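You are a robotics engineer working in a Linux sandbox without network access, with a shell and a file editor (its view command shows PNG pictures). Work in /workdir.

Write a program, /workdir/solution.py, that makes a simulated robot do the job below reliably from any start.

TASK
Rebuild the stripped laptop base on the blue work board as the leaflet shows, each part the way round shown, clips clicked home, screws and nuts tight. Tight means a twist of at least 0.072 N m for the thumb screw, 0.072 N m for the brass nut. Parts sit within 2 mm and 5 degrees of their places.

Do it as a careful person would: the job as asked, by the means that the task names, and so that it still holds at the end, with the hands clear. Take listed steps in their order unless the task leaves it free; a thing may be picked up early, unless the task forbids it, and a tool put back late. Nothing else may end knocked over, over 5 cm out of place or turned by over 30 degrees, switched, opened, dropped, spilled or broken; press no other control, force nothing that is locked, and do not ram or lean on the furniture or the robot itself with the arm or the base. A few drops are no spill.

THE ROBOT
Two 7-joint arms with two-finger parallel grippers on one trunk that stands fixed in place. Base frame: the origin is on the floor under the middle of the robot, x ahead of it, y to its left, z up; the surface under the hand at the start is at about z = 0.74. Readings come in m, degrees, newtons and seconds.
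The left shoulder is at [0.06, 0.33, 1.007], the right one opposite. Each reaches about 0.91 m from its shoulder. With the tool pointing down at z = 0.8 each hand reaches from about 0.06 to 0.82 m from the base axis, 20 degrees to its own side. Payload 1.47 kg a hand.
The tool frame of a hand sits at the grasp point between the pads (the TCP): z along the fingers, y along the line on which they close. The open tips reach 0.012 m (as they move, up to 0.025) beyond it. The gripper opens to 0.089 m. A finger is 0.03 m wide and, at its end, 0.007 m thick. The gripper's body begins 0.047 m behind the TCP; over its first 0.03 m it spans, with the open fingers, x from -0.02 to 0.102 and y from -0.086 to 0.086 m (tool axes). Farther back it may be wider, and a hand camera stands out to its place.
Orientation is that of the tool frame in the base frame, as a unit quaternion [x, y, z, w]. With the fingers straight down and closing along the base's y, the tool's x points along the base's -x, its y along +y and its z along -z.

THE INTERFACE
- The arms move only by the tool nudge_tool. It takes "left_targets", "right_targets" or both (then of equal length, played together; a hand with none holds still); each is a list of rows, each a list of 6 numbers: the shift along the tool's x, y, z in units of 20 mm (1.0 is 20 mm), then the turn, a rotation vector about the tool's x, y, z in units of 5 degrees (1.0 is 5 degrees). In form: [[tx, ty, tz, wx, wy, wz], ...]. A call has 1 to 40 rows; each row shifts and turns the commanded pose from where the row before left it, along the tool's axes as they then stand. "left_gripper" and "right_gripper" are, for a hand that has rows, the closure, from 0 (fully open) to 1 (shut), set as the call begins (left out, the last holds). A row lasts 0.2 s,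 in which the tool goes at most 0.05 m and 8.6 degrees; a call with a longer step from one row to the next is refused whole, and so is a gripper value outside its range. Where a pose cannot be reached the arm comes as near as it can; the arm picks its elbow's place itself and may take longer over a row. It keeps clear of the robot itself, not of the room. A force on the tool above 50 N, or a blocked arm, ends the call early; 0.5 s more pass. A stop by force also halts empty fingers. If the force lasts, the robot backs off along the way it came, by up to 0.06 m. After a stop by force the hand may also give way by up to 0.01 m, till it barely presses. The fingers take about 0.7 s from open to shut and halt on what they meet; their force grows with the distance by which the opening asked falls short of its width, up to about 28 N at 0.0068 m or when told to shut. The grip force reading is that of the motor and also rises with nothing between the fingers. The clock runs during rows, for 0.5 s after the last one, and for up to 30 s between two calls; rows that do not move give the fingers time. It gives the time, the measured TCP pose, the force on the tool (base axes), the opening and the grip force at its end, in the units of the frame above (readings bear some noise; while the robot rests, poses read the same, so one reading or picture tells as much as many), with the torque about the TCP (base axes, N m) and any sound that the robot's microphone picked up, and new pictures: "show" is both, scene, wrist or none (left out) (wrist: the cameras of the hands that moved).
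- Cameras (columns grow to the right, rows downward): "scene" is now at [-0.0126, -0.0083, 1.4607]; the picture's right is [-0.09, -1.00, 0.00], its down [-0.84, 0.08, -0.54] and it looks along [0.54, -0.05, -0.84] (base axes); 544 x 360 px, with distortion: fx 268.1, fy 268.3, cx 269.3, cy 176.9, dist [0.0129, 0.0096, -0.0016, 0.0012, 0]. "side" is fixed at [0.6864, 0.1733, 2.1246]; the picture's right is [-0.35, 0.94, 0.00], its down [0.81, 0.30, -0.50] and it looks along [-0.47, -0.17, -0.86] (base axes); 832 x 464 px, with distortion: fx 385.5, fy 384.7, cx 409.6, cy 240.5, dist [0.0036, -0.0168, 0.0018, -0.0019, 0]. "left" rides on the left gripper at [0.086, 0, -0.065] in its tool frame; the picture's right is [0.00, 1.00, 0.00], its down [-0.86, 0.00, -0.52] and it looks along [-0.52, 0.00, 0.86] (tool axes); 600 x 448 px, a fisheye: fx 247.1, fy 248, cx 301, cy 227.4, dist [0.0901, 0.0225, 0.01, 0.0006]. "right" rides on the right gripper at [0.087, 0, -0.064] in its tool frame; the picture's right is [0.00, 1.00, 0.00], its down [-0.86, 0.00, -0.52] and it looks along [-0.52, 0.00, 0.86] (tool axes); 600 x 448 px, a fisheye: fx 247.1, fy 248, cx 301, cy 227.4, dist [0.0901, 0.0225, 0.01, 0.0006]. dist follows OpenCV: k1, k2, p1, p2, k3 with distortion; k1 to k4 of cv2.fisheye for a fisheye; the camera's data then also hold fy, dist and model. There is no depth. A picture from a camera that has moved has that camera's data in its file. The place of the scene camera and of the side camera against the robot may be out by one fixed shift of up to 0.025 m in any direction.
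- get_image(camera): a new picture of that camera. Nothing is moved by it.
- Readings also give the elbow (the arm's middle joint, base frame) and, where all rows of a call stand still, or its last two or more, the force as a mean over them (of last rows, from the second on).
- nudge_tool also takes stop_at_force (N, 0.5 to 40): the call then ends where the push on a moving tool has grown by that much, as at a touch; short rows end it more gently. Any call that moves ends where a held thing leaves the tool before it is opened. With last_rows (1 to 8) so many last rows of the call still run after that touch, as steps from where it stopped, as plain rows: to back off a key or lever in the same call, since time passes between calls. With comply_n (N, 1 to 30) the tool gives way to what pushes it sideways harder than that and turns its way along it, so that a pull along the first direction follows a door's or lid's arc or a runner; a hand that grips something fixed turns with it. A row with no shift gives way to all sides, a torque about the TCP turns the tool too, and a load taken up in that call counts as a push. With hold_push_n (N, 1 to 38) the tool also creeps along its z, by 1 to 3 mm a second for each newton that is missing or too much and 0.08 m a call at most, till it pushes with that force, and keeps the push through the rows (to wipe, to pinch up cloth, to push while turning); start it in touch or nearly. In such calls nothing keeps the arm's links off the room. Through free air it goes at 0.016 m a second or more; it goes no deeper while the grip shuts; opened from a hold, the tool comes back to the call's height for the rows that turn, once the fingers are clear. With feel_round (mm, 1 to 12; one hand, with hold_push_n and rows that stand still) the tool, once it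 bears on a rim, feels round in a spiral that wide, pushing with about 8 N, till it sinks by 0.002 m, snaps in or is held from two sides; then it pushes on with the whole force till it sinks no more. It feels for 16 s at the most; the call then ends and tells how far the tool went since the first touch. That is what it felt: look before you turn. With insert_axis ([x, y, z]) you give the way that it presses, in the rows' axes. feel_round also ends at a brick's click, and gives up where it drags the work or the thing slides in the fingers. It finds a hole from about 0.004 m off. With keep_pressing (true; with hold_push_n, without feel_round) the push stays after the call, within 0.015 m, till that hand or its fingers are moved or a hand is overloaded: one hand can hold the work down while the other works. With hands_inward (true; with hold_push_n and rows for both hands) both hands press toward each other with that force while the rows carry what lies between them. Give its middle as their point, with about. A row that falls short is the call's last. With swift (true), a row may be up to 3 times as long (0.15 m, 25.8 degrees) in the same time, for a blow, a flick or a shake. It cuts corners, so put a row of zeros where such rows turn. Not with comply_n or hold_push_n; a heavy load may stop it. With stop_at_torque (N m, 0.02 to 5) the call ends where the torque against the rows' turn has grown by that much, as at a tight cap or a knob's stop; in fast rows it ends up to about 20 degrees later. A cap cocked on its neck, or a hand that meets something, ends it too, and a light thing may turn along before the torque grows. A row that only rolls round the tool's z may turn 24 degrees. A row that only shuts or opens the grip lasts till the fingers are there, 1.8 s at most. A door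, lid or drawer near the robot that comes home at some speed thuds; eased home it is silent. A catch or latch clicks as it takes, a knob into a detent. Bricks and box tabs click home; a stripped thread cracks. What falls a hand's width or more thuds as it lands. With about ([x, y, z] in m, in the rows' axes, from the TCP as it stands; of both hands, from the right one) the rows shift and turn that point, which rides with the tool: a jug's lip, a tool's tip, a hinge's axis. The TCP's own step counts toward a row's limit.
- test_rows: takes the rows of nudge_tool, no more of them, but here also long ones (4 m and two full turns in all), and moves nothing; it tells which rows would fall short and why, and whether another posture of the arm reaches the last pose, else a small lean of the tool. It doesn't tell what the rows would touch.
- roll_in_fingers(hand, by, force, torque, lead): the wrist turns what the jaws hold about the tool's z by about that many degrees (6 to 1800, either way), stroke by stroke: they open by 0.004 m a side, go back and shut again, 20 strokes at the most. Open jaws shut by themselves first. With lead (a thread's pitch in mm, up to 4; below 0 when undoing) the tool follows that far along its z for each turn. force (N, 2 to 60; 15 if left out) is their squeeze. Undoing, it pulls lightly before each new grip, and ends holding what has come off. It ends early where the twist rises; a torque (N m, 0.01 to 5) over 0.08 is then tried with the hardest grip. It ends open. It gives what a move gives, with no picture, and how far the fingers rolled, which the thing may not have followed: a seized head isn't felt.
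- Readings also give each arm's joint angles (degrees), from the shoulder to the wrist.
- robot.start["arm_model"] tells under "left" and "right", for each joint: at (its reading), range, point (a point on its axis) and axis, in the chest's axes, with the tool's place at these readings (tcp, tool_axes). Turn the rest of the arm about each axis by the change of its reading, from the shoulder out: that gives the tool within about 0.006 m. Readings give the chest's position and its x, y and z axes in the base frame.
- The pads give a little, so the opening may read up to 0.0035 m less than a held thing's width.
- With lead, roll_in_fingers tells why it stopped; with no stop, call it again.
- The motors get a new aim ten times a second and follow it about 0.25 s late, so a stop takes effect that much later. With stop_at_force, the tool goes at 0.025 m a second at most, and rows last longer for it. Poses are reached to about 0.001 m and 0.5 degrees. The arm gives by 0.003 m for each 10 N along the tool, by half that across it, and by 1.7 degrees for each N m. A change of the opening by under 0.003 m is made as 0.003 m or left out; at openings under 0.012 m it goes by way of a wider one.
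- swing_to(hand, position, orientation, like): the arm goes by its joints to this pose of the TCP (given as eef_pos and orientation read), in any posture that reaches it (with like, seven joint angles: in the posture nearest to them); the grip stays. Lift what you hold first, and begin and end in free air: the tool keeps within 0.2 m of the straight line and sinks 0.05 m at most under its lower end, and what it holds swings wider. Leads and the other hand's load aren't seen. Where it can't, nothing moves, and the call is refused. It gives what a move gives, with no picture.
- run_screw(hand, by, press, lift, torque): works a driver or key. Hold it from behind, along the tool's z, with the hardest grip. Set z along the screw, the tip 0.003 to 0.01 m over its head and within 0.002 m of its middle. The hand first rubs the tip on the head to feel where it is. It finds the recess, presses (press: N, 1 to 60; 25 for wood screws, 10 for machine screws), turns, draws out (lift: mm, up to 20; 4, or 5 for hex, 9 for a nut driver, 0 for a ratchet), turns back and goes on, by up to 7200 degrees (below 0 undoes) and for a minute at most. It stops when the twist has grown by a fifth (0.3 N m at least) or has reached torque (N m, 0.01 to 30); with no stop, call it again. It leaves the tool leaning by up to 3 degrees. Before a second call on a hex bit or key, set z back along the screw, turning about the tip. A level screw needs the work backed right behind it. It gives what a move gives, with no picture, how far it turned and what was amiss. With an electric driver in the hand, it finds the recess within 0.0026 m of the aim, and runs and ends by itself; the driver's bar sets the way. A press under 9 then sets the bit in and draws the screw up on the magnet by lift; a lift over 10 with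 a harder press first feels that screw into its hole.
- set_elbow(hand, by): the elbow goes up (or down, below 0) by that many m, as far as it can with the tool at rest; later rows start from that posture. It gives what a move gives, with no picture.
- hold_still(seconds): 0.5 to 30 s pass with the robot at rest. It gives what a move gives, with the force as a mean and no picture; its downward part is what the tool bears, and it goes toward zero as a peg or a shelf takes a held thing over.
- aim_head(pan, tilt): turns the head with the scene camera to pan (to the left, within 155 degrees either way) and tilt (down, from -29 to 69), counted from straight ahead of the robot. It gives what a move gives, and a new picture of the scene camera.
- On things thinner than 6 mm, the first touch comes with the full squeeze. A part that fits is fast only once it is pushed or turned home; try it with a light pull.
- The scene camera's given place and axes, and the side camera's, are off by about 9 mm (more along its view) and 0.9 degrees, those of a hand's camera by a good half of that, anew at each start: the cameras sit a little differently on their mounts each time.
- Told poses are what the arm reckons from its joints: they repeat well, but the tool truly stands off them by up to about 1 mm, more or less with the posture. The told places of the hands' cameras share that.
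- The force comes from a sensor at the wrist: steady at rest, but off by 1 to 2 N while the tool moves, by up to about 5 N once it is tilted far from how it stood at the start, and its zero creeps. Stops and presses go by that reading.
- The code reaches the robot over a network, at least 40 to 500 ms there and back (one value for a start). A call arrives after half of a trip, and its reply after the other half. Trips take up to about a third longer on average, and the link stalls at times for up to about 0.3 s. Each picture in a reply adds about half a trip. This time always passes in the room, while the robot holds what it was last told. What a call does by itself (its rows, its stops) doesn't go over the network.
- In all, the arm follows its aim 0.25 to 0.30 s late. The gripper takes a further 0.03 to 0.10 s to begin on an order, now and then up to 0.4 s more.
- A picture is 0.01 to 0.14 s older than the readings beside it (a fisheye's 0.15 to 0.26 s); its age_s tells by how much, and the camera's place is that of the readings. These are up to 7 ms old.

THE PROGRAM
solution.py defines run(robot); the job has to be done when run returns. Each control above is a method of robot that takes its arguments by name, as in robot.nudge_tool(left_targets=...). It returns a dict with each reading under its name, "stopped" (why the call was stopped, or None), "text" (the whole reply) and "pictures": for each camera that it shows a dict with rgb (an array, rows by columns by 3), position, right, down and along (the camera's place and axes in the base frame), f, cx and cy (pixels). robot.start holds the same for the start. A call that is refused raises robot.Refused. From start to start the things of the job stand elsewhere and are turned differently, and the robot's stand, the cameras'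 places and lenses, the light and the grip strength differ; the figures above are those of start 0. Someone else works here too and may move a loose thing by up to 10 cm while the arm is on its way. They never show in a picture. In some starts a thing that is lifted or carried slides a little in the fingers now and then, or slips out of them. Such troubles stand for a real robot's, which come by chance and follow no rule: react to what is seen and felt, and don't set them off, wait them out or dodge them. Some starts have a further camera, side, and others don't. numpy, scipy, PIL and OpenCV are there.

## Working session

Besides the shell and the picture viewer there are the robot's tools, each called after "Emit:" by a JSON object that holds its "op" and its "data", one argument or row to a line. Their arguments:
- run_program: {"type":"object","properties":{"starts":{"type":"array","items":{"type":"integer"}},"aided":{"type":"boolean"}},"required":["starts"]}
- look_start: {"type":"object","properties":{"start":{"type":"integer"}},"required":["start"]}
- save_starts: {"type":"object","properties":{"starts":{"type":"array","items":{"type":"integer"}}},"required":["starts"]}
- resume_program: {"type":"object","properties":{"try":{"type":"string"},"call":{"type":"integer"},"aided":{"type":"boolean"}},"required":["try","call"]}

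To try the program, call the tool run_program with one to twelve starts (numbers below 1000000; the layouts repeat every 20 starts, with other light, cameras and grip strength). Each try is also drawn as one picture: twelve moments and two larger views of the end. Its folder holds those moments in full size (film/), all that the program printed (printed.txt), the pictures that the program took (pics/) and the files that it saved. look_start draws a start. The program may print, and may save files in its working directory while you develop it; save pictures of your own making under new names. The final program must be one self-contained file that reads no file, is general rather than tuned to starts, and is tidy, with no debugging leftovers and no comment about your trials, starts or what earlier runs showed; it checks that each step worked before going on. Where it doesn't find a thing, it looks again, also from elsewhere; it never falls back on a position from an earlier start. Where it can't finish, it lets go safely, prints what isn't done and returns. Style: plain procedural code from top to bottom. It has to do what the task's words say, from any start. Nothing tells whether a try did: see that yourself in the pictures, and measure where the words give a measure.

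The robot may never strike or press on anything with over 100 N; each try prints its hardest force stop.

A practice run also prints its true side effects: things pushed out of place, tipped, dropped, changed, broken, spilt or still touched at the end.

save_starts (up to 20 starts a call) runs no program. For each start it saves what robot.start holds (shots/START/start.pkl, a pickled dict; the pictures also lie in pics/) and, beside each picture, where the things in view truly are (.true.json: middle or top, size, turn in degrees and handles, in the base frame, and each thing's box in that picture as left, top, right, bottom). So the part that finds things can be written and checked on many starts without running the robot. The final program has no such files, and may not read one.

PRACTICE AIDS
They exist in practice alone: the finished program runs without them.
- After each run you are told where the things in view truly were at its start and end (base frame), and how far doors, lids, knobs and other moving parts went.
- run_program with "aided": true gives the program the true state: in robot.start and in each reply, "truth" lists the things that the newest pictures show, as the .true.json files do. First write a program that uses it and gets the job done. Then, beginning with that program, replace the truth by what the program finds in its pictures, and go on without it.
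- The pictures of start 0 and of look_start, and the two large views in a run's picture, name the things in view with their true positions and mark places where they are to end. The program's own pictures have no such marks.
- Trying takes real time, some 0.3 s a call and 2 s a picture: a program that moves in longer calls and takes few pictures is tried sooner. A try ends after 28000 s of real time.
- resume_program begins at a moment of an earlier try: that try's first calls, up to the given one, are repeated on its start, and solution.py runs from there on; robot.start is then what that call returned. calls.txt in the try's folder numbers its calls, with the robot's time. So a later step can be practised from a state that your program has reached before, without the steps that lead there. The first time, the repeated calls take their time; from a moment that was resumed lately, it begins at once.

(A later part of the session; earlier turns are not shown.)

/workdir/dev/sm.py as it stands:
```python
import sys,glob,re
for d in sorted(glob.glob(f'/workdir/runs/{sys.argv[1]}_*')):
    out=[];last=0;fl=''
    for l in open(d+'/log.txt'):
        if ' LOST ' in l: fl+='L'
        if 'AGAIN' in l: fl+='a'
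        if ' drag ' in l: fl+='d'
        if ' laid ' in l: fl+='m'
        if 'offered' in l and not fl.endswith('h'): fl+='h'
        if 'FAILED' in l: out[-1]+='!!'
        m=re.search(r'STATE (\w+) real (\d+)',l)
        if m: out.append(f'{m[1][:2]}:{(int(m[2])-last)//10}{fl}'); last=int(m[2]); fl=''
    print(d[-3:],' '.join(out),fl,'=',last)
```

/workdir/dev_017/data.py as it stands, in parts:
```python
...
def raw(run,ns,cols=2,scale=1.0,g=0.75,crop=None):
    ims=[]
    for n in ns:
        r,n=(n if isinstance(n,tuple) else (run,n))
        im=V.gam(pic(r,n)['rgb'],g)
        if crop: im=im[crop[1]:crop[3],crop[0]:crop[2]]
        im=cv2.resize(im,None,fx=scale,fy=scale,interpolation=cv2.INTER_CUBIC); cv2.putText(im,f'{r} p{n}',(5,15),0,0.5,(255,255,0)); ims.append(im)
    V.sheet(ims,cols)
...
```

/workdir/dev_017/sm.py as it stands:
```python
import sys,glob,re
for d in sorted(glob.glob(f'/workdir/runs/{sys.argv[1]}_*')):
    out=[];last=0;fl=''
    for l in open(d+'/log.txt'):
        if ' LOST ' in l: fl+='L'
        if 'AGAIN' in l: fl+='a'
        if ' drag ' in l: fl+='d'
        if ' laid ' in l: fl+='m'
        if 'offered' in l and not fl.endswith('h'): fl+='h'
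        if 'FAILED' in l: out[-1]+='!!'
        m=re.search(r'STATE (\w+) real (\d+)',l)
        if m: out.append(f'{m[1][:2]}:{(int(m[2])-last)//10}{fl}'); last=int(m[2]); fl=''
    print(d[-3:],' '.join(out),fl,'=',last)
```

Emit:
{"op": "run_program", "data": {
  "starts": [161,163,166,170,171,173,177,179,168,174,162,176],
  "aided": true
}}

```text
start 161: the program ran to its end; ended at 2098 s after 984 calls; force stops 0; side effects: none; picture: runs/018_start161/film.png
truly, at the start (base frame, m): laptop speaker middle [0.269, 0.43, 0.754], turned -172.0 degrees; laptop speaker middle [0.386, 0.306, 0.754], turned -166.0 degrees; red port card middle [0.375, 0.225, 0.76], turned -90.0 degrees; orange switch card middle [0.368, 0.365, 0.76], turned -90.0 degrees; laptop mainboard middle [0.508, -0.27, 0.77], turned -90.0 degrees; socket processor middle [0.285, -0.052, 0.757], turned -90.0 degrees; laptop heat sink middle [0.36, -0.215, 0.761], turned -90.0 degrees; laptop fan middle [0.385, -0.335, 0.753], turned -90.0 degrees; power jack middle [0.248, 0.181, 0.754], turned -6.0 degrees; small drive middle [0.46, 0.235, 0.752], turned -90.0 degrees; thumb screw middle [0.244, 0.301, 0.754], turned 142.0 degrees; thumb screw middle [0.474, 0.423, 0.754], turned 148.0 degrees; brass nut middle [0.321, -0.434, 0.745], turned 152.0 degrees; brass nut middle [0.27, -0.175, 0.753], turned 100.0 degrees; laptop memory middle [0.285, 0.138, 0.758], turned -90.0 degrees; laptop memory middle [0.285, 0.036, 0.758], turned -90.0 degrees
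truly, at the end (base frame, m): laptop speaker middle [0.35, -0.08, 0.757], turned 90.0 degrees; laptop speaker middle [0.35, 0.12, 0.757], turned 90.0 degrees; red port card middle [0.415, 0.154, 0.76], turned -90.0 degrees; orange switch card middle [0.475, 0.105, 0.76], turned -90.0 degrees; laptop mainboard middle [0.422, -0.038, 0.766], turned -90.0 degrees; socket processor middle [0.432, -0.073, 0.764], turned -90.0 degrees; laptop heat sink middle [0.474, -0.081, 0.763], turned -89.0 degrees; laptop fan middle [0.503, -0.084, 0.756], turned -90.0 degrees; power jack middle [0.476, 0.158, 0.758], turned -90.0 degrees; small drive middle [0.418, 0.1, 0.757], turned -90.0 degrees; thumb screw middle [0.376, 0.042, 0.762], turned 87.0 degrees; thumb screw middle [0.468, -0.046, 0.762], turned -178.0 degrees; brass nut middle [0.432, -0.1, 0.774], turned 152.0 degrees; brass nut middle [0.432, -0.044, 0.774], turned 153.0 degrees; laptop memory middle [0.394, -0.001, 0.764], turned -90.0 degrees; laptop memory middle [0.446, 0.0, 0.764], turned -90.0 degrees

start 163: the program ran to its end; ended at 39 s after 22 calls; force stops 0; side effects: none; picture: runs/018_start163/film.png
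truly, at the start (base frame, m): laptop speaker middle [0.629, 0.496, 0.754], turned 82.0 degrees; laptop speaker middle [0.564, 0.511, 0.754], turned -122.0 degrees; red port card middle [0.525, 0.325, 0.76], turned -90.0 degrees; orange switch card middle [0.518, 0.465, 0.76], turned -90.0 degrees; laptop mainboard middle [0.658, -0.17, 0.77], turned -90.0 degrees; socket processor middle [0.435, 0.048, 0.757], turned -90.0 degrees; laptop heat sink middle [0.44, -0.098, 0.753], turned -83.0 degrees; laptop fan middle [0.452, -0.328, 0.752], turned -173.0 degrees; power jack middle [0.455, 0.354, 0.754], turned -26.0 degrees; small drive middle [0.61, 0.335, 0.752], turned -90.0 degrees; thumb screw middle [0.46, 0.542, 0.754], turned -95.0 degrees; thumb screw middle [0.437, 0.472, 0.754], turned -30.0 degrees; brass nut middle [0.392, -0.202, 0.753], turned -45.0 degrees; brass nut middle [0.54, -0.317, 0.753], turned 150.0 degrees; laptop memory middle [0.435, 0.238, 0.758], turned -90.0 degrees; laptop memory middle [0.435, 0.136, 0.758], turned -90.0 degrees
truly, at the end (base frame, m): laptop speaker middle [0.629, 0.496, 0.754], turned 82.0 degrees; laptop speaker middle [0.564, 0.511, 0.754], turned -122.0 degrees; red port card middle [0.525, 0.325, 0.76], turned -90.0 degrees; orange switch card middle [0.518, 0.465, 0.76], turned -90.0 degrees; laptop mainboard middle [0.658, -0.17, 0.77], turned -90.0 degrees; socket processor middle [0.435, 0.048, 0.757], turned -90.0 degrees; laptop heat sink middle [0.44, -0.098, 0.753], turned -83.0 degrees; laptop fan middle [0.452, -0.328, 0.752], turned -173.0 degrees; power jack middle [0.455, 0.354, 0.754], turned -26.0 degrees; small drive middle [0.61, 0.335, 0.752], turned -90.0 degrees; thumb screw middle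 [0.437, 0.472, 0.754], turned -30.0 degrees; brass nut middle [0.392, -0.202, 0.753], turned -45.0 degrees; brass nut middle [0.54, -0.317, 0.753], turned 150.0 degrees; laptop memory middle [0.435, 0.238, 0.758], turned -90.0 degrees; laptop memory middle [0.435, 0.136, 0.758], turned -90.0 degrees; radio card middle [0.435, -0.018, 0.757], turned -90.0 degrees
NO STOCK

start 166: the program ran to its end; ended at 1753 s after 699 calls; force stops 0; side effects: none; picture: runs/018_start166/film.png
truly, at the start (base frame, m): laptop speaker middle [0.511, 0.496, 0.754], turned 77.0 degrees; laptop speaker middle [0.455, 0.442, 0.754], turned -80.0 degrees; red port card middle [0.425, 0.325, 0.76], turned -90.0 degrees; orange switch card middle [0.418, 0.465, 0.76], turned -90.0 degrees; laptop mainboard middle [0.558, -0.17, 0.77], turned -90.0 degrees; socket processor middle [0.335, 0.048, 0.757], turned -90.0 degrees; laptop heat sink middle [0.41, -0.115, 0.761], turned -90.0 degrees; laptop fan middle [0.313, -0.295, 0.753], turned 163.0 degrees; power jack middle [0.293, 0.339, 0.754], turned 12.0 degrees; small drive middle [0.51, 0.335, 0.752], turned -90.0 degrees; thumb screw middle [0.361, 0.549, 0.754], turned -54.0 degrees; thumb screw middle [0.404, 0.504, 0.754], turned -19.0 degrees; brass nut middle [0.279, -0.043, 0.745], turned -85.0 degrees; brass nut middle [0.364, -0.206, 0.753], turned 135.0 degrees; laptop memory middle [0.335, 0.238, 0.758], turned -90.0 degrees; laptop memory middle [0.335, 0.136, 0.758], turned -90.0 degrees
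truly, at the end (base frame, m): laptop speaker middle [0.401, 0.02, 0.757], turned 90.0 degrees; laptop speaker middle [0.401, 0.22, 0.757], turned -90.0 degrees; red port card middle [0.466, 0.254, 0.76], turned -90.0 degrees; orange switch card middle [0.526, 0.205, 0.76], turned -90.0 degrees; laptop mainboard middle [0.473, 0.062, 0.766], turned -90.0 degrees; socket processor middle [0.483, 0.027, 0.764], turned -90.0 degrees; laptop heat sink middle [0.525, 0.018, 0.763], turned -89.0 degrees; laptop fan middle [0.553, 0.016, 0.756], turned -90.0 degrees; power jack middle [0.527, 0.258, 0.758], turned -90.0 degrees; small drive middle [0.469, 0.2, 0.757], turned -90.0 degrees; thumb screw middle [0.519, 0.054, 0.762], turned -133.0 degrees; thumb screw middle [0.427, 0.142, 0.762], turned -99.0 degrees; brass nut middle [0.483, 0.056, 0.774], turned -131.0 degrees; brass nut middle [0.483, 0.0, 0.774], turned 104.0 degrees; laptop memory middle [0.445, 0.1, 0.764], turned -90.0 degrees; laptop memory middle [0.497, 0.1, 0.764], turned -90.0 degrees

start 170: the program ran to its end; ended at 1730 s after 658 calls; force stops 0; side effects: none; picture: runs/018_start170/film.png
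truly, at the start (base frame, m): laptop speaker middle [0.405, 0.319, 0.754], turned 123.0 degrees; laptop speaker middle [0.538, 0.294, 0.754], turned 17.0 degrees; red port card middle [0.525, 0.225, 0.76], turned -90.0 degrees; orange switch card middle [0.518, 0.365, 0.76], turned -90.0 degrees; laptop mainboard middle [0.658, -0.27, 0.77], turned -90.0 degrees; socket processor middle [0.435, -0.052, 0.757], turned -90.0 degrees; laptop heat sink middle [0.51, -0.215, 0.761], turned -90.0 degrees; laptop fan middle [0.386, -0.238, 0.752], turned -131.0 degrees; power jack middle [0.392, 0.193, 0.754], turned -29.0 degrees; small drive middle [0.61, 0.235, 0.752], turned -90.0 degrees; thumb screw middle [0.66, 0.44, 0.754], turned -76.0 degrees; thumb screw middle [0.449, 0.427, 0.754], turned -97.0 degrees; brass nut middle [0.469, -0.387, 0.753], turned 39.0 degrees; brass nut middle [0.51, -0.295, 0.753], turned 171.0 degrees; laptop memory middle [0.435, 0.138, 0.758], turned -90.0 degrees; laptop memory middle [0.435, 0.036, 0.758], turned -90.0 degrees
truly, at the end (base frame, m): laptop speaker middle [0.5, -0.08, 0.757], turned 90.0 degrees; laptop speaker middle [0.5, 0.121, 0.757], turned -90.0 degrees; red port card middle [0.565, 0.154, 0.76], turned -90.0 degrees; orange switch card middle [0.625, 0.105, 0.76], turned -90.0 degrees; laptop mainboard middle [0.572, -0.038, 0.766], turned -90.0 degrees; socket processor middle [0.582, -0.072, 0.764], turned -90.0 degrees; laptop heat sink middle [0.624, -0.081, 0.763], turned -89.0 degrees; laptop fan middle [0.653, -0.083, 0.756], turned -90.0 degrees; power jack middle [0.626, 0.159, 0.758], turned -90.0 degrees; small drive middle [0.568, 0.101, 0.757], turned -90.0 degrees; thumb screw middle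 [0.618, -0.045, 0.762], turned -146.0 degrees; thumb screw middle [0.526, 0.043, 0.762], turned -106.0 degrees; brass nut middle [0.582, -0.1, 0.774], turned -1.0 degrees; brass nut middle [0.582, -0.044, 0.774], turned 149.0 degrees; laptop memory middle [0.544, 0.0, 0.764], turned -90.0 degrees; laptop memory middle [0.596, 0.0, 0.764], turned -90.0 degrees

start 171: the program ran to its end; ended at 1609 s after 690 calls; force stops 0; side effects: none; picture: runs/018_start171/film.png
truly, at the start (base frame, m): laptop speaker middle [0.364, 0.295, 0.754], turned -96.0 degrees; laptop speaker middle [0.313, 0.437, 0.754], turned 72.0 degrees; red port card middle [0.375, 0.225, 0.76], turned -90.0 degrees; orange switch card middle [0.368, 0.365, 0.76], turned -90.0 degrees; laptop mainboard middle [0.508, -0.27, 0.77], turned -90.0 degrees; socket processor middle [0.285, -0.052, 0.757], turned -90.0 degrees; laptop heat sink middle [0.331, -0.246, 0.753], turned -57.0 degrees; laptop fan middle [0.389, -0.384, 0.753], turned 75.0 degrees; power jack middle [0.262, 0.402, 0.754], turned 150.0 degrees; small drive middle [0.46, 0.235, 0.752], turned -90.0 degrees; thumb screw middle [0.257, 0.285, 0.754], turned -155.0 degrees; thumb screw middle [0.449, 0.454, 0.754], turned 42.0 degrees; brass nut middle [0.314, -0.416, 0.753], turned -13.0 degrees; laptop memory middle [0.285, 0.138, 0.758], turned -90.0 degrees; laptop memory middle [0.285, 0.036, 0.758], turned -90.0 degrees; radio card middle [0.285, -0.118, 0.757], turned -90.0 degrees
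truly, at the end (base frame, m): laptop speaker middle [0.35, 0.12, 0.757], turned -90.0 degrees; laptop speaker middle [0.35, -0.08, 0.757], turned -90.0 degrees; red port card middle [0.415, 0.154, 0.76], turned -90.0 degrees; orange switch card middle [0.476, 0.105, 0.76], turned -90.0 degrees; laptop mainboard middle [0.422, -0.038, 0.766], turned -90.0 degrees; socket processor middle [0.432, -0.072, 0.764], turned -90.0 degrees; laptop heat sink middle [0.474, -0.081, 0.763], turned -90.0 degrees; laptop fan middle [0.503, -0.084, 0.756], turned -90.0 degrees; power jack middle [0.477, 0.159, 0.758], turned -89.0 degrees; small drive middle [0.419, 0.1, 0.757], turned -90.0 degrees; thumb screw middle [0.376, 0.042, 0.762], turned 165.0 degrees; thumb screw middle [0.468, -0.046, 0.762], turned 171.0 degrees; brass nut middle [0.432, -0.044, 0.774], turned 50.0 degrees; brass nut middle [0.432, -0.1, 0.774], turned -80.0 degrees; laptop memory middle [0.394, 0.0, 0.764], turned -90.0 degrees; laptop memory middle [0.446, 0.0, 0.764], turned -90.0 degrees

start 173: the program ran to its end; ended at 1702 s after 711 calls; force stops 0; side effects: none; picture: runs/018_start173/film.png
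truly, at the start (base frame, m): laptop speaker middle [0.387, 0.357, 0.754], turned 0.0 degrees; laptop speaker middle [0.311, 0.276, 0.754], turned -53.0 degrees; red port card middle [0.375, 0.125, 0.76], turned -90.0 degrees; orange switch card middle [0.368, 0.265, 0.76], turned -90.0 degrees; laptop mainboard middle [0.508, -0.37, 0.77], turned -90.0 degrees; socket processor middle [0.285, -0.152, 0.757], turned -90.0 degrees; laptop heat sink middle [0.36, -0.315, 0.761], turned -90.0 degrees; laptop fan middle [0.342, -0.525, 0.752], turned 162.0 degrees; power jack middle [0.48, 0.249, 0.754], turned -150.0 degrees; small drive middle [0.46, 0.135, 0.752], turned -90.0 degrees; thumb screw middle [0.247, -0.044, 0.754], turned -87.0 degrees; thumb screw middle [0.398, 0.196, 0.754], turned -108.0 degrees; brass nut middle [0.369, -0.399, 0.753], turned 177.0 degrees; brass nut middle [0.233, -0.417, 0.745], turned -124.0 degrees; laptop memory middle [0.285, 0.038, 0.758], turned -90.0 degrees; laptop memory middle [0.285, -0.064, 0.758], turned -90.0 degrees
truly, at the end (base frame, m): laptop speaker middle [0.35, -0.18, 0.757], turned -90.0 degrees; laptop speaker middle [0.35, 0.02, 0.757], turned -90.0 degrees; red port card middle [0.415, 0.054, 0.76], turned -90.0 degrees; orange switch card middle [0.475, 0.006, 0.76], turned -90.0 degrees; laptop mainboard middle [0.422, -0.138, 0.766], turned -90.0 degrees; socket processor middle [0.431, -0.172, 0.764], turned -90.0 degrees; laptop heat sink middle [0.474, -0.182, 0.763], turned -89.0 degrees; laptop fan middle [0.503, -0.184, 0.756], turned -90.0 degrees; power jack middle [0.476, 0.059, 0.758], turned -92.0 degrees; small drive middle [0.418, 0.0, 0.757], turned -90.0 degrees; thumb screw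 middle [0.376, -0.058, 0.762], turned -106.0 degrees; thumb screw middle [0.468, -0.146, 0.762], turned -166.0 degrees; brass nut middle [0.432, -0.144, 0.774], turned 155.0 degrees; brass nut middle [0.432, -0.2, 0.774], turned 142.0 degrees; laptop memory middle [0.394, -0.1, 0.764], turned -90.0 degrees; laptop memory middle [0.446, -0.1, 0.764], turned -90.0 degrees

start 177: the program ran to its end; ended at 1618 s after 720 calls; force stops 0; side effects: none; picture: runs/018_start177/film.png
truly, at the start (base frame, m): laptop speaker middle [0.557, 0.467, 0.753], turned 109.0 degrees; laptop speaker middle [0.384, 0.285, 0.753], turned -120.0 degrees; red port card middle [0.525, 0.225, 0.76], turned -90.0 degrees; orange switch card middle [0.518, 0.365, 0.76], turned -90.0 degrees; laptop mainboard middle [0.658, -0.27, 0.77], turned -90.0 degrees; socket processor middle [0.435, -0.052, 0.757], turned -90.0 degrees; laptop heat sink middle [0.508, -0.212, 0.753], turned 74.0 degrees; laptop fan middle [0.47, -0.347, 0.753], turned -5.0 degrees; power jack middle [0.469, 0.254, 0.754], turned -46.0 degrees; small drive middle [0.61, 0.235, 0.752], turned -90.0 degrees; thumb screw middle [0.444, 0.419, 0.754], turned -81.0 degrees; thumb screw middle [0.587, 0.405, 0.754], turned -28.0 degrees; brass nut middle [0.375, -0.225, 0.745], turned -27.0 degrees; brass nut middle [0.499, -0.432, 0.745], turned -71.0 degrees; laptop memory middle [0.435, 0.138, 0.758], turned -90.0 degrees; laptop memory middle [0.435, 0.036, 0.758], turned -90.0 degrees
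truly, at the end (base frame, m): laptop speaker middle [0.5, -0.08, 0.757], turned 90.0 degrees; laptop speaker middle [0.5, 0.12, 0.757], turned -90.0 degrees; red port card middle [0.565, 0.154, 0.76], turned -90.0 degrees; orange switch card middle [0.625, 0.105, 0.76], turned -90.0 degrees; laptop mainboard middle [0.572, -0.038, 0.766], turned -90.0 degrees; socket processor middle [0.581, -0.072, 0.764], turned -90.0 degrees; laptop heat sink middle [0.623, -0.082, 0.763], turned -90.0 degrees; laptop fan middle [0.652, -0.084, 0.756], turned -90.0 degrees; power jack middle [0.626, 0.159, 0.758], turned -90.0 degrees; small drive middle [0.568, 0.1, 0.757], turned -90.0 degrees; thumb screw middle [0.618, -0.046, 0.762], turned 158.0 degrees; thumb screw middle [0.526, 0.042, 0.762], turned -107.0 degrees; brass nut middle [0.582, -0.044, 0.774], turned -74.0 degrees; brass nut middle [0.582, -0.1, 0.774], turned -55.0 degrees; laptop memory middle [0.543, 0.0, 0.764], turned -90.0 degrees; laptop memory middle [0.595, 0.0, 0.764], turned -90.0 degrees

start 179: the program ran to its end; ended at 1599 s after 723 calls; force stops 0; side effects: none; picture: runs/018_start179/film.png
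truly, at the start (base frame, m): laptop speaker middle [0.385, 0.238, 0.754], turned 100.0 degrees; laptop speaker middle [0.339, 0.368, 0.754], turned -97.0 degrees; red port card middle [0.425, 0.175, 0.76], turned -90.0 degrees; orange switch card middle [0.418, 0.315, 0.76], turned -90.0 degrees; laptop mainboard middle [0.558, -0.32, 0.77], turned -90.0 degrees; socket processor middle [0.335, -0.102, 0.757], turned -90.0 degrees; laptop heat sink middle [0.41, -0.265, 0.761], turned -90.0 degrees; laptop fan middle [0.32, -0.464, 0.753], turned 48.0 degrees; power jack middle [0.304, 0.333, 0.754], turned 104.0 degrees; small drive middle [0.51, 0.185, 0.752], turned -90.0 degrees; thumb screw middle [0.293, 0.035, 0.754], turned 53.0 degrees; thumb screw middle [0.464, 0.258, 0.754], turned -87.0 degrees; brass nut middle [0.276, -0.259, 0.745], turned 33.0 degrees; brass nut middle [0.323, -0.233, 0.753], turned -75.0 degrees; laptop memory middle [0.335, 0.088, 0.758], turned -90.0 degrees; laptop memory middle [0.335, -0.014, 0.758], turned -90.0 degrees
truly, at the end (base frame, m): laptop speaker middle [0.401, 0.07, 0.757], turned 90.0 degrees; laptop speaker middle [0.401, -0.13, 0.757], turned -90.0 degrees; red port card middle [0.466, 0.104, 0.76], turned -90.0 degrees; orange switch card middle [0.526, 0.055, 0.76], turned -90.0 degrees; laptop mainboard middle [0.473, -0.088, 0.766], turned -90.0 degrees; socket processor middle [0.483, -0.122, 0.764], turned -90.0 degrees; laptop heat sink middle [0.525, -0.131, 0.763], turned -89.0 degrees; laptop fan middle [0.553, -0.134, 0.756], turned -90.0 degrees; power jack middle [0.527, 0.109, 0.758], turned -90.0 degrees; small drive middle [0.469, 0.05, 0.757], turned -90.0 degrees; thumb screw middle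 [0.427, -0.008, 0.762], turned -109.0 degrees; thumb screw middle [0.519, -0.096, 0.762], turned 146.0 degrees; brass nut middle [0.483, -0.15, 0.774], turned -42.0 degrees; brass nut middle [0.483, -0.094, 0.774], turned -123.0 degrees; laptop memory middle [0.445, -0.05, 0.764], turned -90.0 degrees; laptop memory middle [0.497, -0.05, 0.764], turned -90.0 degrees

start 168: the program ran to its end; ended at 1843 s after 773 calls; force stops 0; side effects: none; picture: runs/018_start168/film.png
truly, at the start (base frame, m): laptop speaker middle [0.57, 0.504, 0.754], turned 88.0 degrees; laptop speaker middle [0.33, 0.292, 0.752], turned 55.0 degrees; red port card middle [0.475, 0.275, 0.76], turned -90.0 degrees; orange switch card middle [0.468, 0.415, 0.76], turned -90.0 degrees; laptop mainboard middle [0.608, -0.22, 0.77], turned -90.0 degrees; socket processor middle [0.385, -0.002, 0.757], turned -90.0 degrees; laptop heat sink middle [0.344, -0.377, 0.75], turned 17.0 degrees; laptop fan middle [0.466, -0.258, 0.753], turned 14.0 degrees; power jack middle [0.33, 0.45, 0.746], turned -164.0 degrees; small drive middle [0.56, 0.285, 0.752], turned -90.0 degrees; thumb screw middle [0.425, 0.44, 0.754], turned 15.0 degrees; thumb screw middle [0.426, 0.242, 0.754], turned -86.0 degrees; brass nut middle [0.327, -0.153, 0.745], turned -114.0 degrees; brass nut middle [0.365, -0.121, 0.753], turned -65.0 degrees; laptop memory middle [0.385, 0.188, 0.758], turned -90.0 degrees; laptop memory middle [0.385, 0.086, 0.758], turned -90.0 degrees
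truly, at the end (base frame, m): laptop speaker middle [0.45, -0.03, 0.757], turned 90.0 degrees; laptop speaker middle [0.45, 0.17, 0.757], turned 90.0 degrees; red port card middle [0.515, 0.203, 0.76], turned -90.0 degrees; orange switch card middle [0.575, 0.155, 0.76], turned -90.0 degrees; laptop mainboard middle [0.522, 0.011, 0.766], turned -90.0 degrees; socket processor middle [0.532, -0.023, 0.764], turned -90.0 degrees; laptop heat sink middle [0.573, -0.032, 0.763], turned -90.0 degrees; laptop fan middle [0.603, -0.034, 0.756], turned -90.0 degrees; power jack middle [0.576, 0.208, 0.758], turned -90.0 degrees; small drive middle [0.518, 0.15, 0.757], turned -90.0 degrees; thumb screw middle [0.568, 0.004, 0.762], turned 174.0 degrees; thumb screw middle [0.476, 0.092, 0.762], turned 128.0 degrees; brass nut middle [0.532, 0.005, 0.774], turned -158.0 degrees; laptop memory middle [0.494, 0.049, 0.764], turned -90.0 degrees; laptop memory middle [0.546, 0.049, 0.764], turned -90.0 degrees; radio card middle [0.488, -0.015, 0.764], turned -90.0 degrees

start 174: the program ran to its end; ended at 1567 s after 741 calls; force stops 0; side effects: none; picture: runs/018_start174/film.png
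truly, at the start (base frame, m): laptop speaker middle [0.391, 0.41, 0.754], turned 38.0 degrees; laptop speaker middle [0.526, 0.313, 0.754], turned 73.0 degrees; red port card middle [0.475, 0.225, 0.76], turned -90.0 degrees; orange switch card middle [0.468, 0.365, 0.76], turned -90.0 degrees; laptop mainboard middle [0.608, -0.27, 0.77], turned -90.0 degrees; socket processor middle [0.385, -0.052, 0.757], turned -90.0 degrees; laptop heat sink middle [0.418, -0.211, 0.759], turned 62.0 degrees; laptop fan middle [0.458, -0.431, 0.751], turned -150.0 degrees; power jack middle [0.329, 0.319, 0.746], turned 99.0 degrees; small drive middle [0.56, 0.235, 0.752], turned -90.0 degrees; thumb screw middle [0.342, 0.083, 0.754], turned -90.0 degrees; thumb screw middle [0.532, 0.457, 0.754], turned -12.0 degrees; brass nut middle [0.329, -0.367, 0.745], turned -41.0 degrees; brass nut middle [0.416, -0.295, 0.753], turned 11.0 degrees; laptop memory middle [0.385, 0.138, 0.758], turned -90.0 degrees; laptop memory middle [0.385, 0.036, 0.758], turned -90.0 degrees
truly, at the end (base frame, m): laptop speaker middle [0.45, -0.08, 0.757], turned -90.0 degrees; laptop speaker middle [0.45, 0.12, 0.757], turned 90.0 degrees; red port card middle [0.515, 0.154, 0.76], turned -90.0 degrees; orange switch card middle [0.574, 0.105, 0.76], turned -89.0 degrees; laptop mainboard middle [0.521, -0.039, 0.766], turned -90.0 degrees; socket processor middle [0.531, -0.073, 0.764], turned -90.0 degrees; laptop heat sink middle [0.573, -0.082, 0.763], turned -90.0 degrees; laptop fan middle [0.602, -0.084, 0.756], turned -90.0 degrees; power jack middle [0.575, 0.158, 0.758], turned -90.0 degrees; small drive middle [0.517, 0.1, 0.757], turned -90.0 degrees; thumb screw middle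 [0.475, 0.042, 0.762], turned -122.0 degrees; thumb screw middle [0.567, -0.046, 0.762], turned -172.0 degrees; brass nut middle [0.531, -0.101, 0.774], turned -127.0 degrees; brass nut middle [0.531, -0.045, 0.774], turned -9.0 degrees; laptop memory middle [0.493, -0.001, 0.764], turned -90.0 degrees; laptop memory middle [0.545, -0.001, 0.764], turned -90.0 degrees

start 162: the program ran to its end; ended at 1654 s after 715 calls; force stops 0; side effects: none; picture: runs/018_start162/film.png
truly, at the start (base frame, m): laptop speaker middle [0.632, 0.429, 0.748], turned -1.0 degrees; laptop speaker middle [0.412, 0.364, 0.754], turned 158.0 degrees; red port card middle [0.525, 0.175, 0.76], turned -90.0 degrees; orange switch card middle [0.518, 0.315, 0.76], turned -90.0 degrees; laptop mainboard middle [0.658, -0.32, 0.77], turned -90.0 degrees; socket processor middle [0.435, -0.102, 0.757], turned -90.0 degrees; laptop heat sink middle [0.51, -0.265, 0.761], turned -90.0 degrees; laptop fan middle [0.42, -0.397, 0.753], turned -52.0 degrees; power jack middle [0.423, 0.209, 0.754], turned -61.0 degrees; small drive middle [0.61, 0.185, 0.752], turned -90.0 degrees; thumb screw middle [0.575, 0.375, 0.754], turned -13.0 degrees; thumb screw middle [0.532, 0.358, 0.754], turned 153.0 degrees; brass nut middle [0.468, -0.459, 0.753], turned 0.0 degrees; brass nut middle [0.413, -0.204, 0.753], turned -87.0 degrees; laptop memory middle [0.435, 0.088, 0.758], turned -90.0 degrees; laptop memory middle [0.435, -0.014, 0.758], turned -90.0 degrees
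truly, at the end (base frame, m): laptop speaker middle [0.5, -0.13, 0.757], turned -90.0 degrees; laptop speaker middle [0.5, 0.07, 0.757], turned 90.0 degrees; red port card middle [0.565, 0.104, 0.76], turned -90.0 degrees; orange switch card middle [0.625, 0.055, 0.76], turned -90.0 degrees; laptop mainboard middle [0.572, -0.089, 0.766], turned -90.0 degrees; socket processor middle [0.581, -0.123, 0.764], turned -90.0 degrees; laptop heat sink middle [0.623, -0.132, 0.763], turned -89.0 degrees; laptop fan middle [0.652, -0.134, 0.756], turned -90.0 degrees; power jack middle [0.626, 0.108, 0.758], turned -90.0 degrees; small drive middle [0.568, 0.05, 0.757], turned -90.0 degrees; thumb screw middle [0.618, -0.096, 0.762], turned -171.0 degrees; thumb screw middle [0.526, -0.008, 0.762], turned -154.0 degrees; brass nut middle [0.582, -0.151, 0.774], turned -14.0 degrees; brass nut middle [0.582, -0.095, 0.774], turned -121.0 degrees; laptop memory middle [0.544, -0.051, 0.764], turned -90.0 degrees; laptop memory middle [0.596, -0.051, 0.764], turned -90.0 degrees

start 176: the program ran to its end; ended at 1629 s after 785 calls; force stops 0; side effects: none; picture: runs/018_start176/film.png
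truly, at the start (base frame, m): laptop speaker middle [0.561, 0.351, 0.754], turned -59.0 degrees; laptop speaker middle [0.392, 0.036, 0.754], turned -78.0 degrees; red port card middle [0.525, 0.125, 0.76], turned -90.0 degrees; orange switch card middle [0.518, 0.265, 0.76], turned -90.0 degrees; laptop mainboard middle [0.658, -0.37, 0.77], turned -90.0 degrees; socket processor middle [0.435, -0.152, 0.757], turned -90.0 degrees; laptop heat sink middle [0.51, -0.315, 0.761], turned -90.0 degrees; laptop fan middle [0.385, -0.323, 0.752], turned -54.0 degrees; power jack middle [0.426, 0.183, 0.754], turned 32.0 degrees; small drive middle [0.61, 0.135, 0.752], turned -90.0 degrees; thumb screw middle [0.481, 0.355, 0.754], turned -9.0 degrees; thumb screw middle [0.472, 0.097, 0.754], turned -9.0 degrees; brass nut middle [0.425, -0.428, 0.753], turned -68.0 degrees; brass nut middle [0.54, -0.403, 0.753], turned 64.0 degrees; laptop memory middle [0.435, 0.038, 0.758], turned -90.0 degrees; laptop memory middle [0.435, -0.064, 0.758], turned -90.0 degrees
truly, at the end (base frame, m): laptop speaker middle [0.499, -0.18, 0.757], turned -90.0 degrees; laptop speaker middle [0.499, 0.02, 0.757], turned -90.0 degrees; red port card middle [0.565, 0.054, 0.76], turned -90.0 degrees; orange switch card middle [0.625, 0.005, 0.76], turned -90.0 degrees; laptop mainboard middle [0.571, -0.138, 0.766], turned -90.0 degrees; socket processor middle [0.581, -0.173, 0.764], turned -90.0 degrees; laptop heat sink middle [0.624, -0.182, 0.763], turned -89.0 degrees; laptop fan middle [0.652, -0.184, 0.756], turned -90.0 degrees; power jack middle [0.625, 0.058, 0.758], turned -90.0 degrees; small drive middle [0.567, 0.0, 0.757], turned -90.0 degrees; thumb screw middle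 [0.617, -0.146, 0.762], turned -145.0 degrees; thumb screw middle [0.525, -0.058, 0.762], turned -151.0 degrees; brass nut middle [0.581, -0.2, 0.774], turned -96.0 degrees; brass nut middle [0.581, -0.144, 0.774], turned 55.0 degrees; laptop memory middle [0.543, -0.1, 0.764], turned -90.0 degrees; laptop memory middle [0.595, -0.1, 0.764], turned -90.0 degrees
```

```bash
cd /workdir/dev; python sm.py 018 | cut -c1-260; grep -l -E "FAILED|NOT TIGHT|FAST|Traceback" ../runs/018_*/log.txt ../runs/018_*/printed.txt; cat ../runs/018_start163/log.txt | cut -c1-200; cat p6_calib.py
```

```text
161 st:45 0:26L 1:11 2:11 3:21 4:9 5:8 6:12 7:9 8:226ddmdh 9:120h 10:13 11:17L 12:49 13:69m 14:14 15:15 16:15 17:12 18:12  = 7221
162 st:50 0:19 1:10 2:32hm 3:14 4:9 5:7 6:17 7:9 8:98h 9:168h 10:11 11:8 12:56 13:50 14:12 15:18 16:15 17:10 18:10  = 6314
163   = 0
166 st:51 0:20 1:10 2:11 3:12 4:10 5:10 6:24 7:11 8:94h 9:192h 10:11 11:9 12:65m 13:53 14:19 15:11 16:11 17:13 18:12  = 6592
168 st:54 0:19 1:9 2:10 3:11 4:9 5:8 6:32m 7:10 8:102mh 9:202h 10:12 11:28LL 12:62 13:72m 14:13 15:15 16:14 17:14 18:16  = 7212
170 st:56 0:22 1:12 2:13 3:14 4:11 5:12 6:13 7:10 8:144h 9:127h 10:14 11:11 12:57 13:55 14:16 15:21 16:15 17:14 18:27  = 6735
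171 st:51 0:19 1:10 2:10 3:14 4:10 5:9 6:11 7:9 8:82h 9:147h 10:11 11:8 12:52 13:53m 14:14 15:15 16:13 17:11 18:12  = 5699
173 st:52 0:20 1:10 2:10 3:15 4:11 5:9 6:22 7:10 8:88h 9:171h 10:11 11:10 12:53 13:57m 14:13 15:17 16:14 17:13 18:11  = 6271
174 st:42 0:32 1:10 2:11 3:11 4:8 5:9 6:25 7:8 8:101h 9:103h 10:11 11:9 12:49 13:59m 14:16 15:16 16:37dd 17:11 18:13  = 5893
176 st:49 0:19 1:9 2:12 3:9 4:8 5:9 6:15 7:9 8:157mhmh 9:127h 10:11 11:9 12:49 13:64a 14:14 15:15 16:14 17:27Lm 18:13  = 6475
177 st:46 0:17 1:11 2:9 3:14 4:8 5:8 6:11 7:10 8:127h 9:175h 10:9 11:9 12:61m 13:53m 14:12 15:17 16:13 17:10 18:23  = 6534
179 st:50 0:23 1:9 2:10 3:11 4:9 5:9 6:23 7:9 8:143h 9:167hmh 10:10 11:9 12:54 13:64m 14:11 15:13 16:11 17:10 18:15  = 6705
   0 p000    0.0 LAYOUT 3 [  0.   428.77 429.7 ] 16
   0 p000    0.0 base [[594.76 130.54 748.29] r[0.9 0.4 0.5]] 4.31
  12 p005   20.6 mount left [ 85.84  -0.68 -64.12] [[589.92 120.4  745.15] r[ 0.   0.  -0.1]] 0.00
  22 p010   39.1 mount left [ 85.97  -0.41 -64.29] [[589.93 120.47 745.47] r[ 0.   0.  -0.1]] 0.00
# ---------------------------------------------------------------- calibrating the hand cameras

def remounted(view, mount):
    return {**view, "pose": view["tool"] @ mount}


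def solve_mount(views, base):
    """How a hand's camera really sits, and where the base lies, from views of the base at several wrist angles."""
    solids, mount, spreads = SHAPES["base"], world["mounts"][views[0]["camera"]], np.array([8, 8, 8, 1, 1, 1, 20, 20, 0.05, 0.1, 0.1, 5])
    marks = np.array([(60, 0, 0), (-60, 0, 0), (0, -120, 0), (0, 60, 0)])

    def changed(values):
        return mount @ shift(*values[:3]) @ spin(values[3:6]), base @ shift(*values[6:9]) @ spin(values[9:])

    def misses(values):
        trial, pose = changed(values)
        gaps = [carry(view["tool"] @ trial @ from_camera, marks) - carry(pose, marks) for view, from_camera in seen]
        return np.r_[np.ravel(gaps), values / spreads]

    def scene(values):
        trial, pose = changed(values)
        return [(solids, pose, remounted(view, trial), ()) for view in views]

    for _ in range(2):
        seen = []
        for view in (remounted(view, mount) for view in views):
            guesses = [base] + candidates("base", [view], base[:2, 3], (30, 30), base[2, 3] - 3, 1)
            pose, agreement = max((fit(solids, guess, [view], [8, 8, 8, 1.5, 1.5, 2], (16, 8, 4, 2, 1.5)) for guess in guesses), key=lambda f: f[1])
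            if agreement > 0.45:
                seen.append((view, inverse(view["pose"]) @ pose))
        mount, base = changed(least_squares(misses, np.zeros(12), loss="soft_l1", f_scale=0.5).x)
    values, agreement = adjust(scene, [3, 3, 3, 1, 1, 1, 3, 3, 0.01, 0.05, 0.05, 1], (3, 2, 1.5), False)
    return (*changed(values), agreement * len(seen) / len(views))
```

```bash
cd /workdir/dev; grep -h " mount " ../runs/01[5678]_*/log.txt | awk '{print $5, $NF}' | sort -k2 -n | awk '{printf "%s:%s ", substr($1,1,1), $2}'; echo; cat p3_fit.py; cat > t.py <<'E'
from data import *
raw('018_start163',[1,2,3,4],2,0.8)
E
python t.py
```

```text
l:0.00 l:0.00 l:0.62 l:0.62 r:0.62 l:0.63 r:0.64 l:0.65 l:0.65 r:0.65 r:0.65 r:0.65 r:0.65 l:0.67 l:0.67 l:0.67 r:0.67 r:0.68 r:0.68 l:0.69 l:0.69 l:0.70 l:0.70 l:0.71 l:0.71 r:0.71 r:0.71 r:0.71 r:0.71 l:0.72 r:0.72 r:0.72 r:0.72 l:0.73 r:0.73 r:0.73 r:0.73 l:0.74 l:0.74 l:0.74 l:0.74 l:0.74 r:0.74 r:0.74 r:0.74 r:0.74 l:0.75 l:0.75 r:0.75 l:0.76 l:0.76 r:0.76 
# ---------------------------------------------------------------- fitting a shape to pictures

def cast(solids, eye, targets):
    """First solid face on the line from the eye to each target: its colour, and the share of the way to it."""
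    lines = targets - eye
    lengths = np.linalg.norm(lines, axis=1)
    nearest = np.full(len(targets), np.inf)
    colours = np.full(len(targets), COLOUR_NAMES.index("any"))
    for solid in solids:
        to_middle = solid["middle"] - eye
        near = np.flatnonzero(to_middle @ to_middle - (lines @ to_middle / lengths) ** 2 <= solid["radius"] ** 2)
        if len(near) == 0:
            continue
        rates = lines[near] @ solid["normals"].T
        rates[np.abs(rates) < 1e-9] = 1e-9
        shares = (solid["limits"] - solid["normals"] @ eye) / rates
        entries = np.where(rates < 0, shares, -np.inf)
        faces = entries.argmax(1)
        entry = entries.max(1)
        hit = (entry > 0) & (entry < np.where(rates > 0, shares, np.inf).min(1)) & (entry < nearest[near])
        nearest[near[hit]] = entry[hit]
        colours[near[hit]] = np.array([COLOUR_NAMES.index(c) for c in solid["colours"]])[faces[hit]]
    return colours, nearest


def in_sight(view, points, blockers=()):
    """Which points lie in the usable part of the picture with no finger or other blocker before them."""
    pixels = project(view, points)
    height, width = view["tones"].shape[:2]
    seen = (pixels[:, 0] > 5) & (pixels[:, 0] < width - 6) & (pixels[:, 1] > 5) & (pixels[:, 1] < height - 6)
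    if view["model"] == "fisheye":
        seen &= (np.hypot(pixels[:, 0] - width / 2, pixels[:, 1] - height / 2) < 0.49 * width) & (pixels[:, 1] < 0.87 * height)
    for solids, pose in list(view["blockers"]) + list(blockers):
        back = inverse(pose)
        seen &= cast(solids, carry(back, view["pose"][:3, 3]), carry(back, points))[1] > 1
    return seen


def outline(solids, pose, view, blockers=(), most=450):
    """Points on the edges that the view shows, with each edge's direction and the colours to both sides."""
    eye = carry(inverse(pose), view["pose"][:3, 3])
    start, end, first, second, sharp = (np.array(column) for column in zip(*[e for s in solids for e in s["edges"]]))
    faces_first, faces_second = np.sum((eye - start) * first, 1) > 0, np.sum((eye - start) * second, 1) > 0
    shown = (faces_first != faces_second) | (faces_first & sharp)
    start, end = start[shown], end[shown]
    lengths = np.linalg.norm(end - start, axis=1)
    pixel = np.linalg.norm(start.mean(0) - eye) / view["f"]
    steps = np.arange(0.3 * pixel, lengths.sum(), max(1.2 * pixel, lengths.sum() / (2 * most)))
    index = np.searchsorted(np.cumsum(lengths), steps)
    along = unit(end - start)[index]
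    points = end[index] - along * (np.cumsum(lengths)[index] - steps)[:, None]
    distances = np.linalg.norm(points - eye, axis=1)
    aside = unit(np.cross(along, points - eye)) * (distances / view["f"])[:, None]
    colours, shares = cast(solids, eye, np.r_[points - 1.2 * aside, points + 1.2 * aside, points - 0.2 * aside, points + 0.2 * aside])
    colours, shares = colours.reshape(4, -1), shares.reshape(4, -1)
    keep = (shares[2:].min(0) > 1 - 1.5 / distances) & (colours[0] != colours[1]) & np.all(colours[:2] == colours[2:], 0)
    keep &= in_sight(view, carry(pose, points), blockers)
    return points[keep], along[keep], aside[keep], colours[0, keep], colours[1, keep]


def edge_strengths(solids, pose, view, reach, blockers=()):
    """For each outline point, how much the picture looks like that edge at steps along its normal."""
    points, along, aside, before, after = outline(solids, pose, view, blockers)
    if len(points) < 8:
        return None
    pixels = project(view, carry(pose, points))
    tangents = unit(project(view, carry(pose, points + 0.1 * along)) - pixels)
    normals = np.c_[-tangents[:, 1], tangents[:, 0]]
    normals *= np.sign(np.sum(normals * (project(view, carry(pose, points + aside)) - pixels), 1))[:, None]
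    steps = np.arange(-reach - 2, reach + 2.01, 0.5)
    line = pixels[:, None] + normals[:, None] * steps[:, None]
    grey = sum(sample(view["picture"], line + tangents[:, None] * k) for k in (-0.8, 0, 0.8)) / 3
    slopes = np.linalg.norm(grey[:, 5:-3] - grey[:, 3:-5], axis=2)
    tones = sample(view["tones"], line)
    match = 1.0
    for near, far, colours, beyond in ((tones[:, :-8], tones[:, 8:], before, after), (tones[:, 8:], tones[:, :-8], after, before)):
        match = match * likeness(near, colours[:, None])
        match[beyond == 0] *= 1.05 - 0.6 * likeness(far[beyond == 0], colours[beyond == 0, None])
    return {"points": points, "pixels": pixels, "normals": normals, "steps": steps[4:-4], "slopes": slopes,
            "strengths": slopes / (slopes + 12) * match}


def edge_offsets(edges, expected, reach):
    """The likeliest place of each edge along its normal, to a fraction of a pixel, and its weight."""
    slopes, steps = edges["slopes"], edges["steps"]
    peaks = np.zeros(slopes.shape, bool)
    peaks[:, 1:-1] = (slopes[:, 1:-1] >= slopes[:, :-2]) & (slopes[:, 1:-1] > slopes[:, 2:])
    rated = edges["strengths"] * peaks / (1 + ((steps - expected[:, None]) / reach) ** 4)
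    rows, best = np.arange(len(slopes)), np.clip(rated.argmax(1), 1, len(steps) - 2)
    left, middle, right = slopes[rows, best - 1], slopes[rows, best], slopes[rows, best + 1]
    return steps[best] + 0.25 * np.clip((left - right) / np.minimum(left - 2 * middle + right, -1e-6), -1, 1), rated[rows, best]


def common_offset(edges, reach):
    """The shift of the whole outline in the picture that suits all edges best, as offsets along the normals."""
    grid = np.arange(-reach, reach + 0.1, 0.75)
    shifts = np.array([(u, v) for u in grid for v in grid if math.hypot(u, v) <= reach])
    offsets = edges["normals"] @ shifts.T
    columns = np.clip(np.rint((offsets - edges["steps"][0]) * 2).astype(int), 0, len(edges["steps"]) - 1)
    totals = np.take_along_axis(edges["strengths"], columns, 1).sum(0)
    return offsets[:, np.argmax(totals * (1 - 0.1 * np.sum(shifts ** 2, 1) / reach ** 2))]


def adjust(scene, spreads, reaches, searches=True):
    """Least squares on edges. scene(values) lists (solids, pose, view, blockers); spreads are the values' priors.

    Returns the values and the share of outline points that ended on an edge of the picture."""
    spreads = np.array(spreads, float)
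    values, agreement = np.zeros(len(spreads)), 0.0
    for stage, reach in enumerate(reaches):
        found = []
        for number, (solids, pose, view, blockers) in enumerate(scene(values)):
            edges = edge_strengths(solids, pose, view, reach + 1, blockers)
            if edges:
                rough = searches and stage == 0
                expected = common_offset(edges, reach) if rough else np.zeros(len(edges["points"]))
                offsets, weights = edge_offsets(edges, expected, min(reach, 2.5) if rough else reach)
                found.append((number, edges, offsets, weights))
        if not found:
            return values, 0.0

        def misses(trial):
            placed = scene(trial)
            return np.concatenate([np.sum((project(placed[n][2], carry(placed[n][1], e["points"])) - e["pixels"]) * e["normals"], 1) - o
                                   for n, e, o, _ in found])

        weights = np.concatenate([w for *_, w in found])
        errors = misses(values)
        rates = np.array([(misses(values + 0.01 * step) - errors) / 0.01 for step in np.eye(len(values))]).T
        change = np.zeros(len(values))
        for softness in np.geomspace(reach, max(0.4, reach / 4), 5):
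            trust = 2 * weights / (1 + ((errors + rates @ change) / softness) ** 2)
            change = -np.linalg.solve((rates.T * trust) @ rates + np.diag(spreads ** -2), (rates.T * trust) @ errors + values / spreads ** 2)
        values = values + change
        agreement = float(np.mean(np.minimum(weights / 0.15, 1) * np.exp(-(errors + rates @ change) ** 2)))
    return values, agreement


def fit(solids, pose, views, spreads, reaches=(6, 3, 2, 1.5), axes=np.eye(4), blockers=()):
    """Refines a pose. The spreads limit its shifts along and turns about the given axes, through its middle."""
    corners = np.concatenate([s["corners"] for s in solids])
    pivot = shift(*carry(pose, corners.mean(0)))
    pivot[:3, :3] = axes[:3, :3]
    local = inverse(pivot) @ pose

    def moved(values):
        return pivot @ shift(*values[:3]) @ spin(values[3:]) @ local

    values, agreement = adjust(lambda v: [(solids, moved(v), view, blockers) for view in views], spreads, reaches)
    return moved(values), agreement
```

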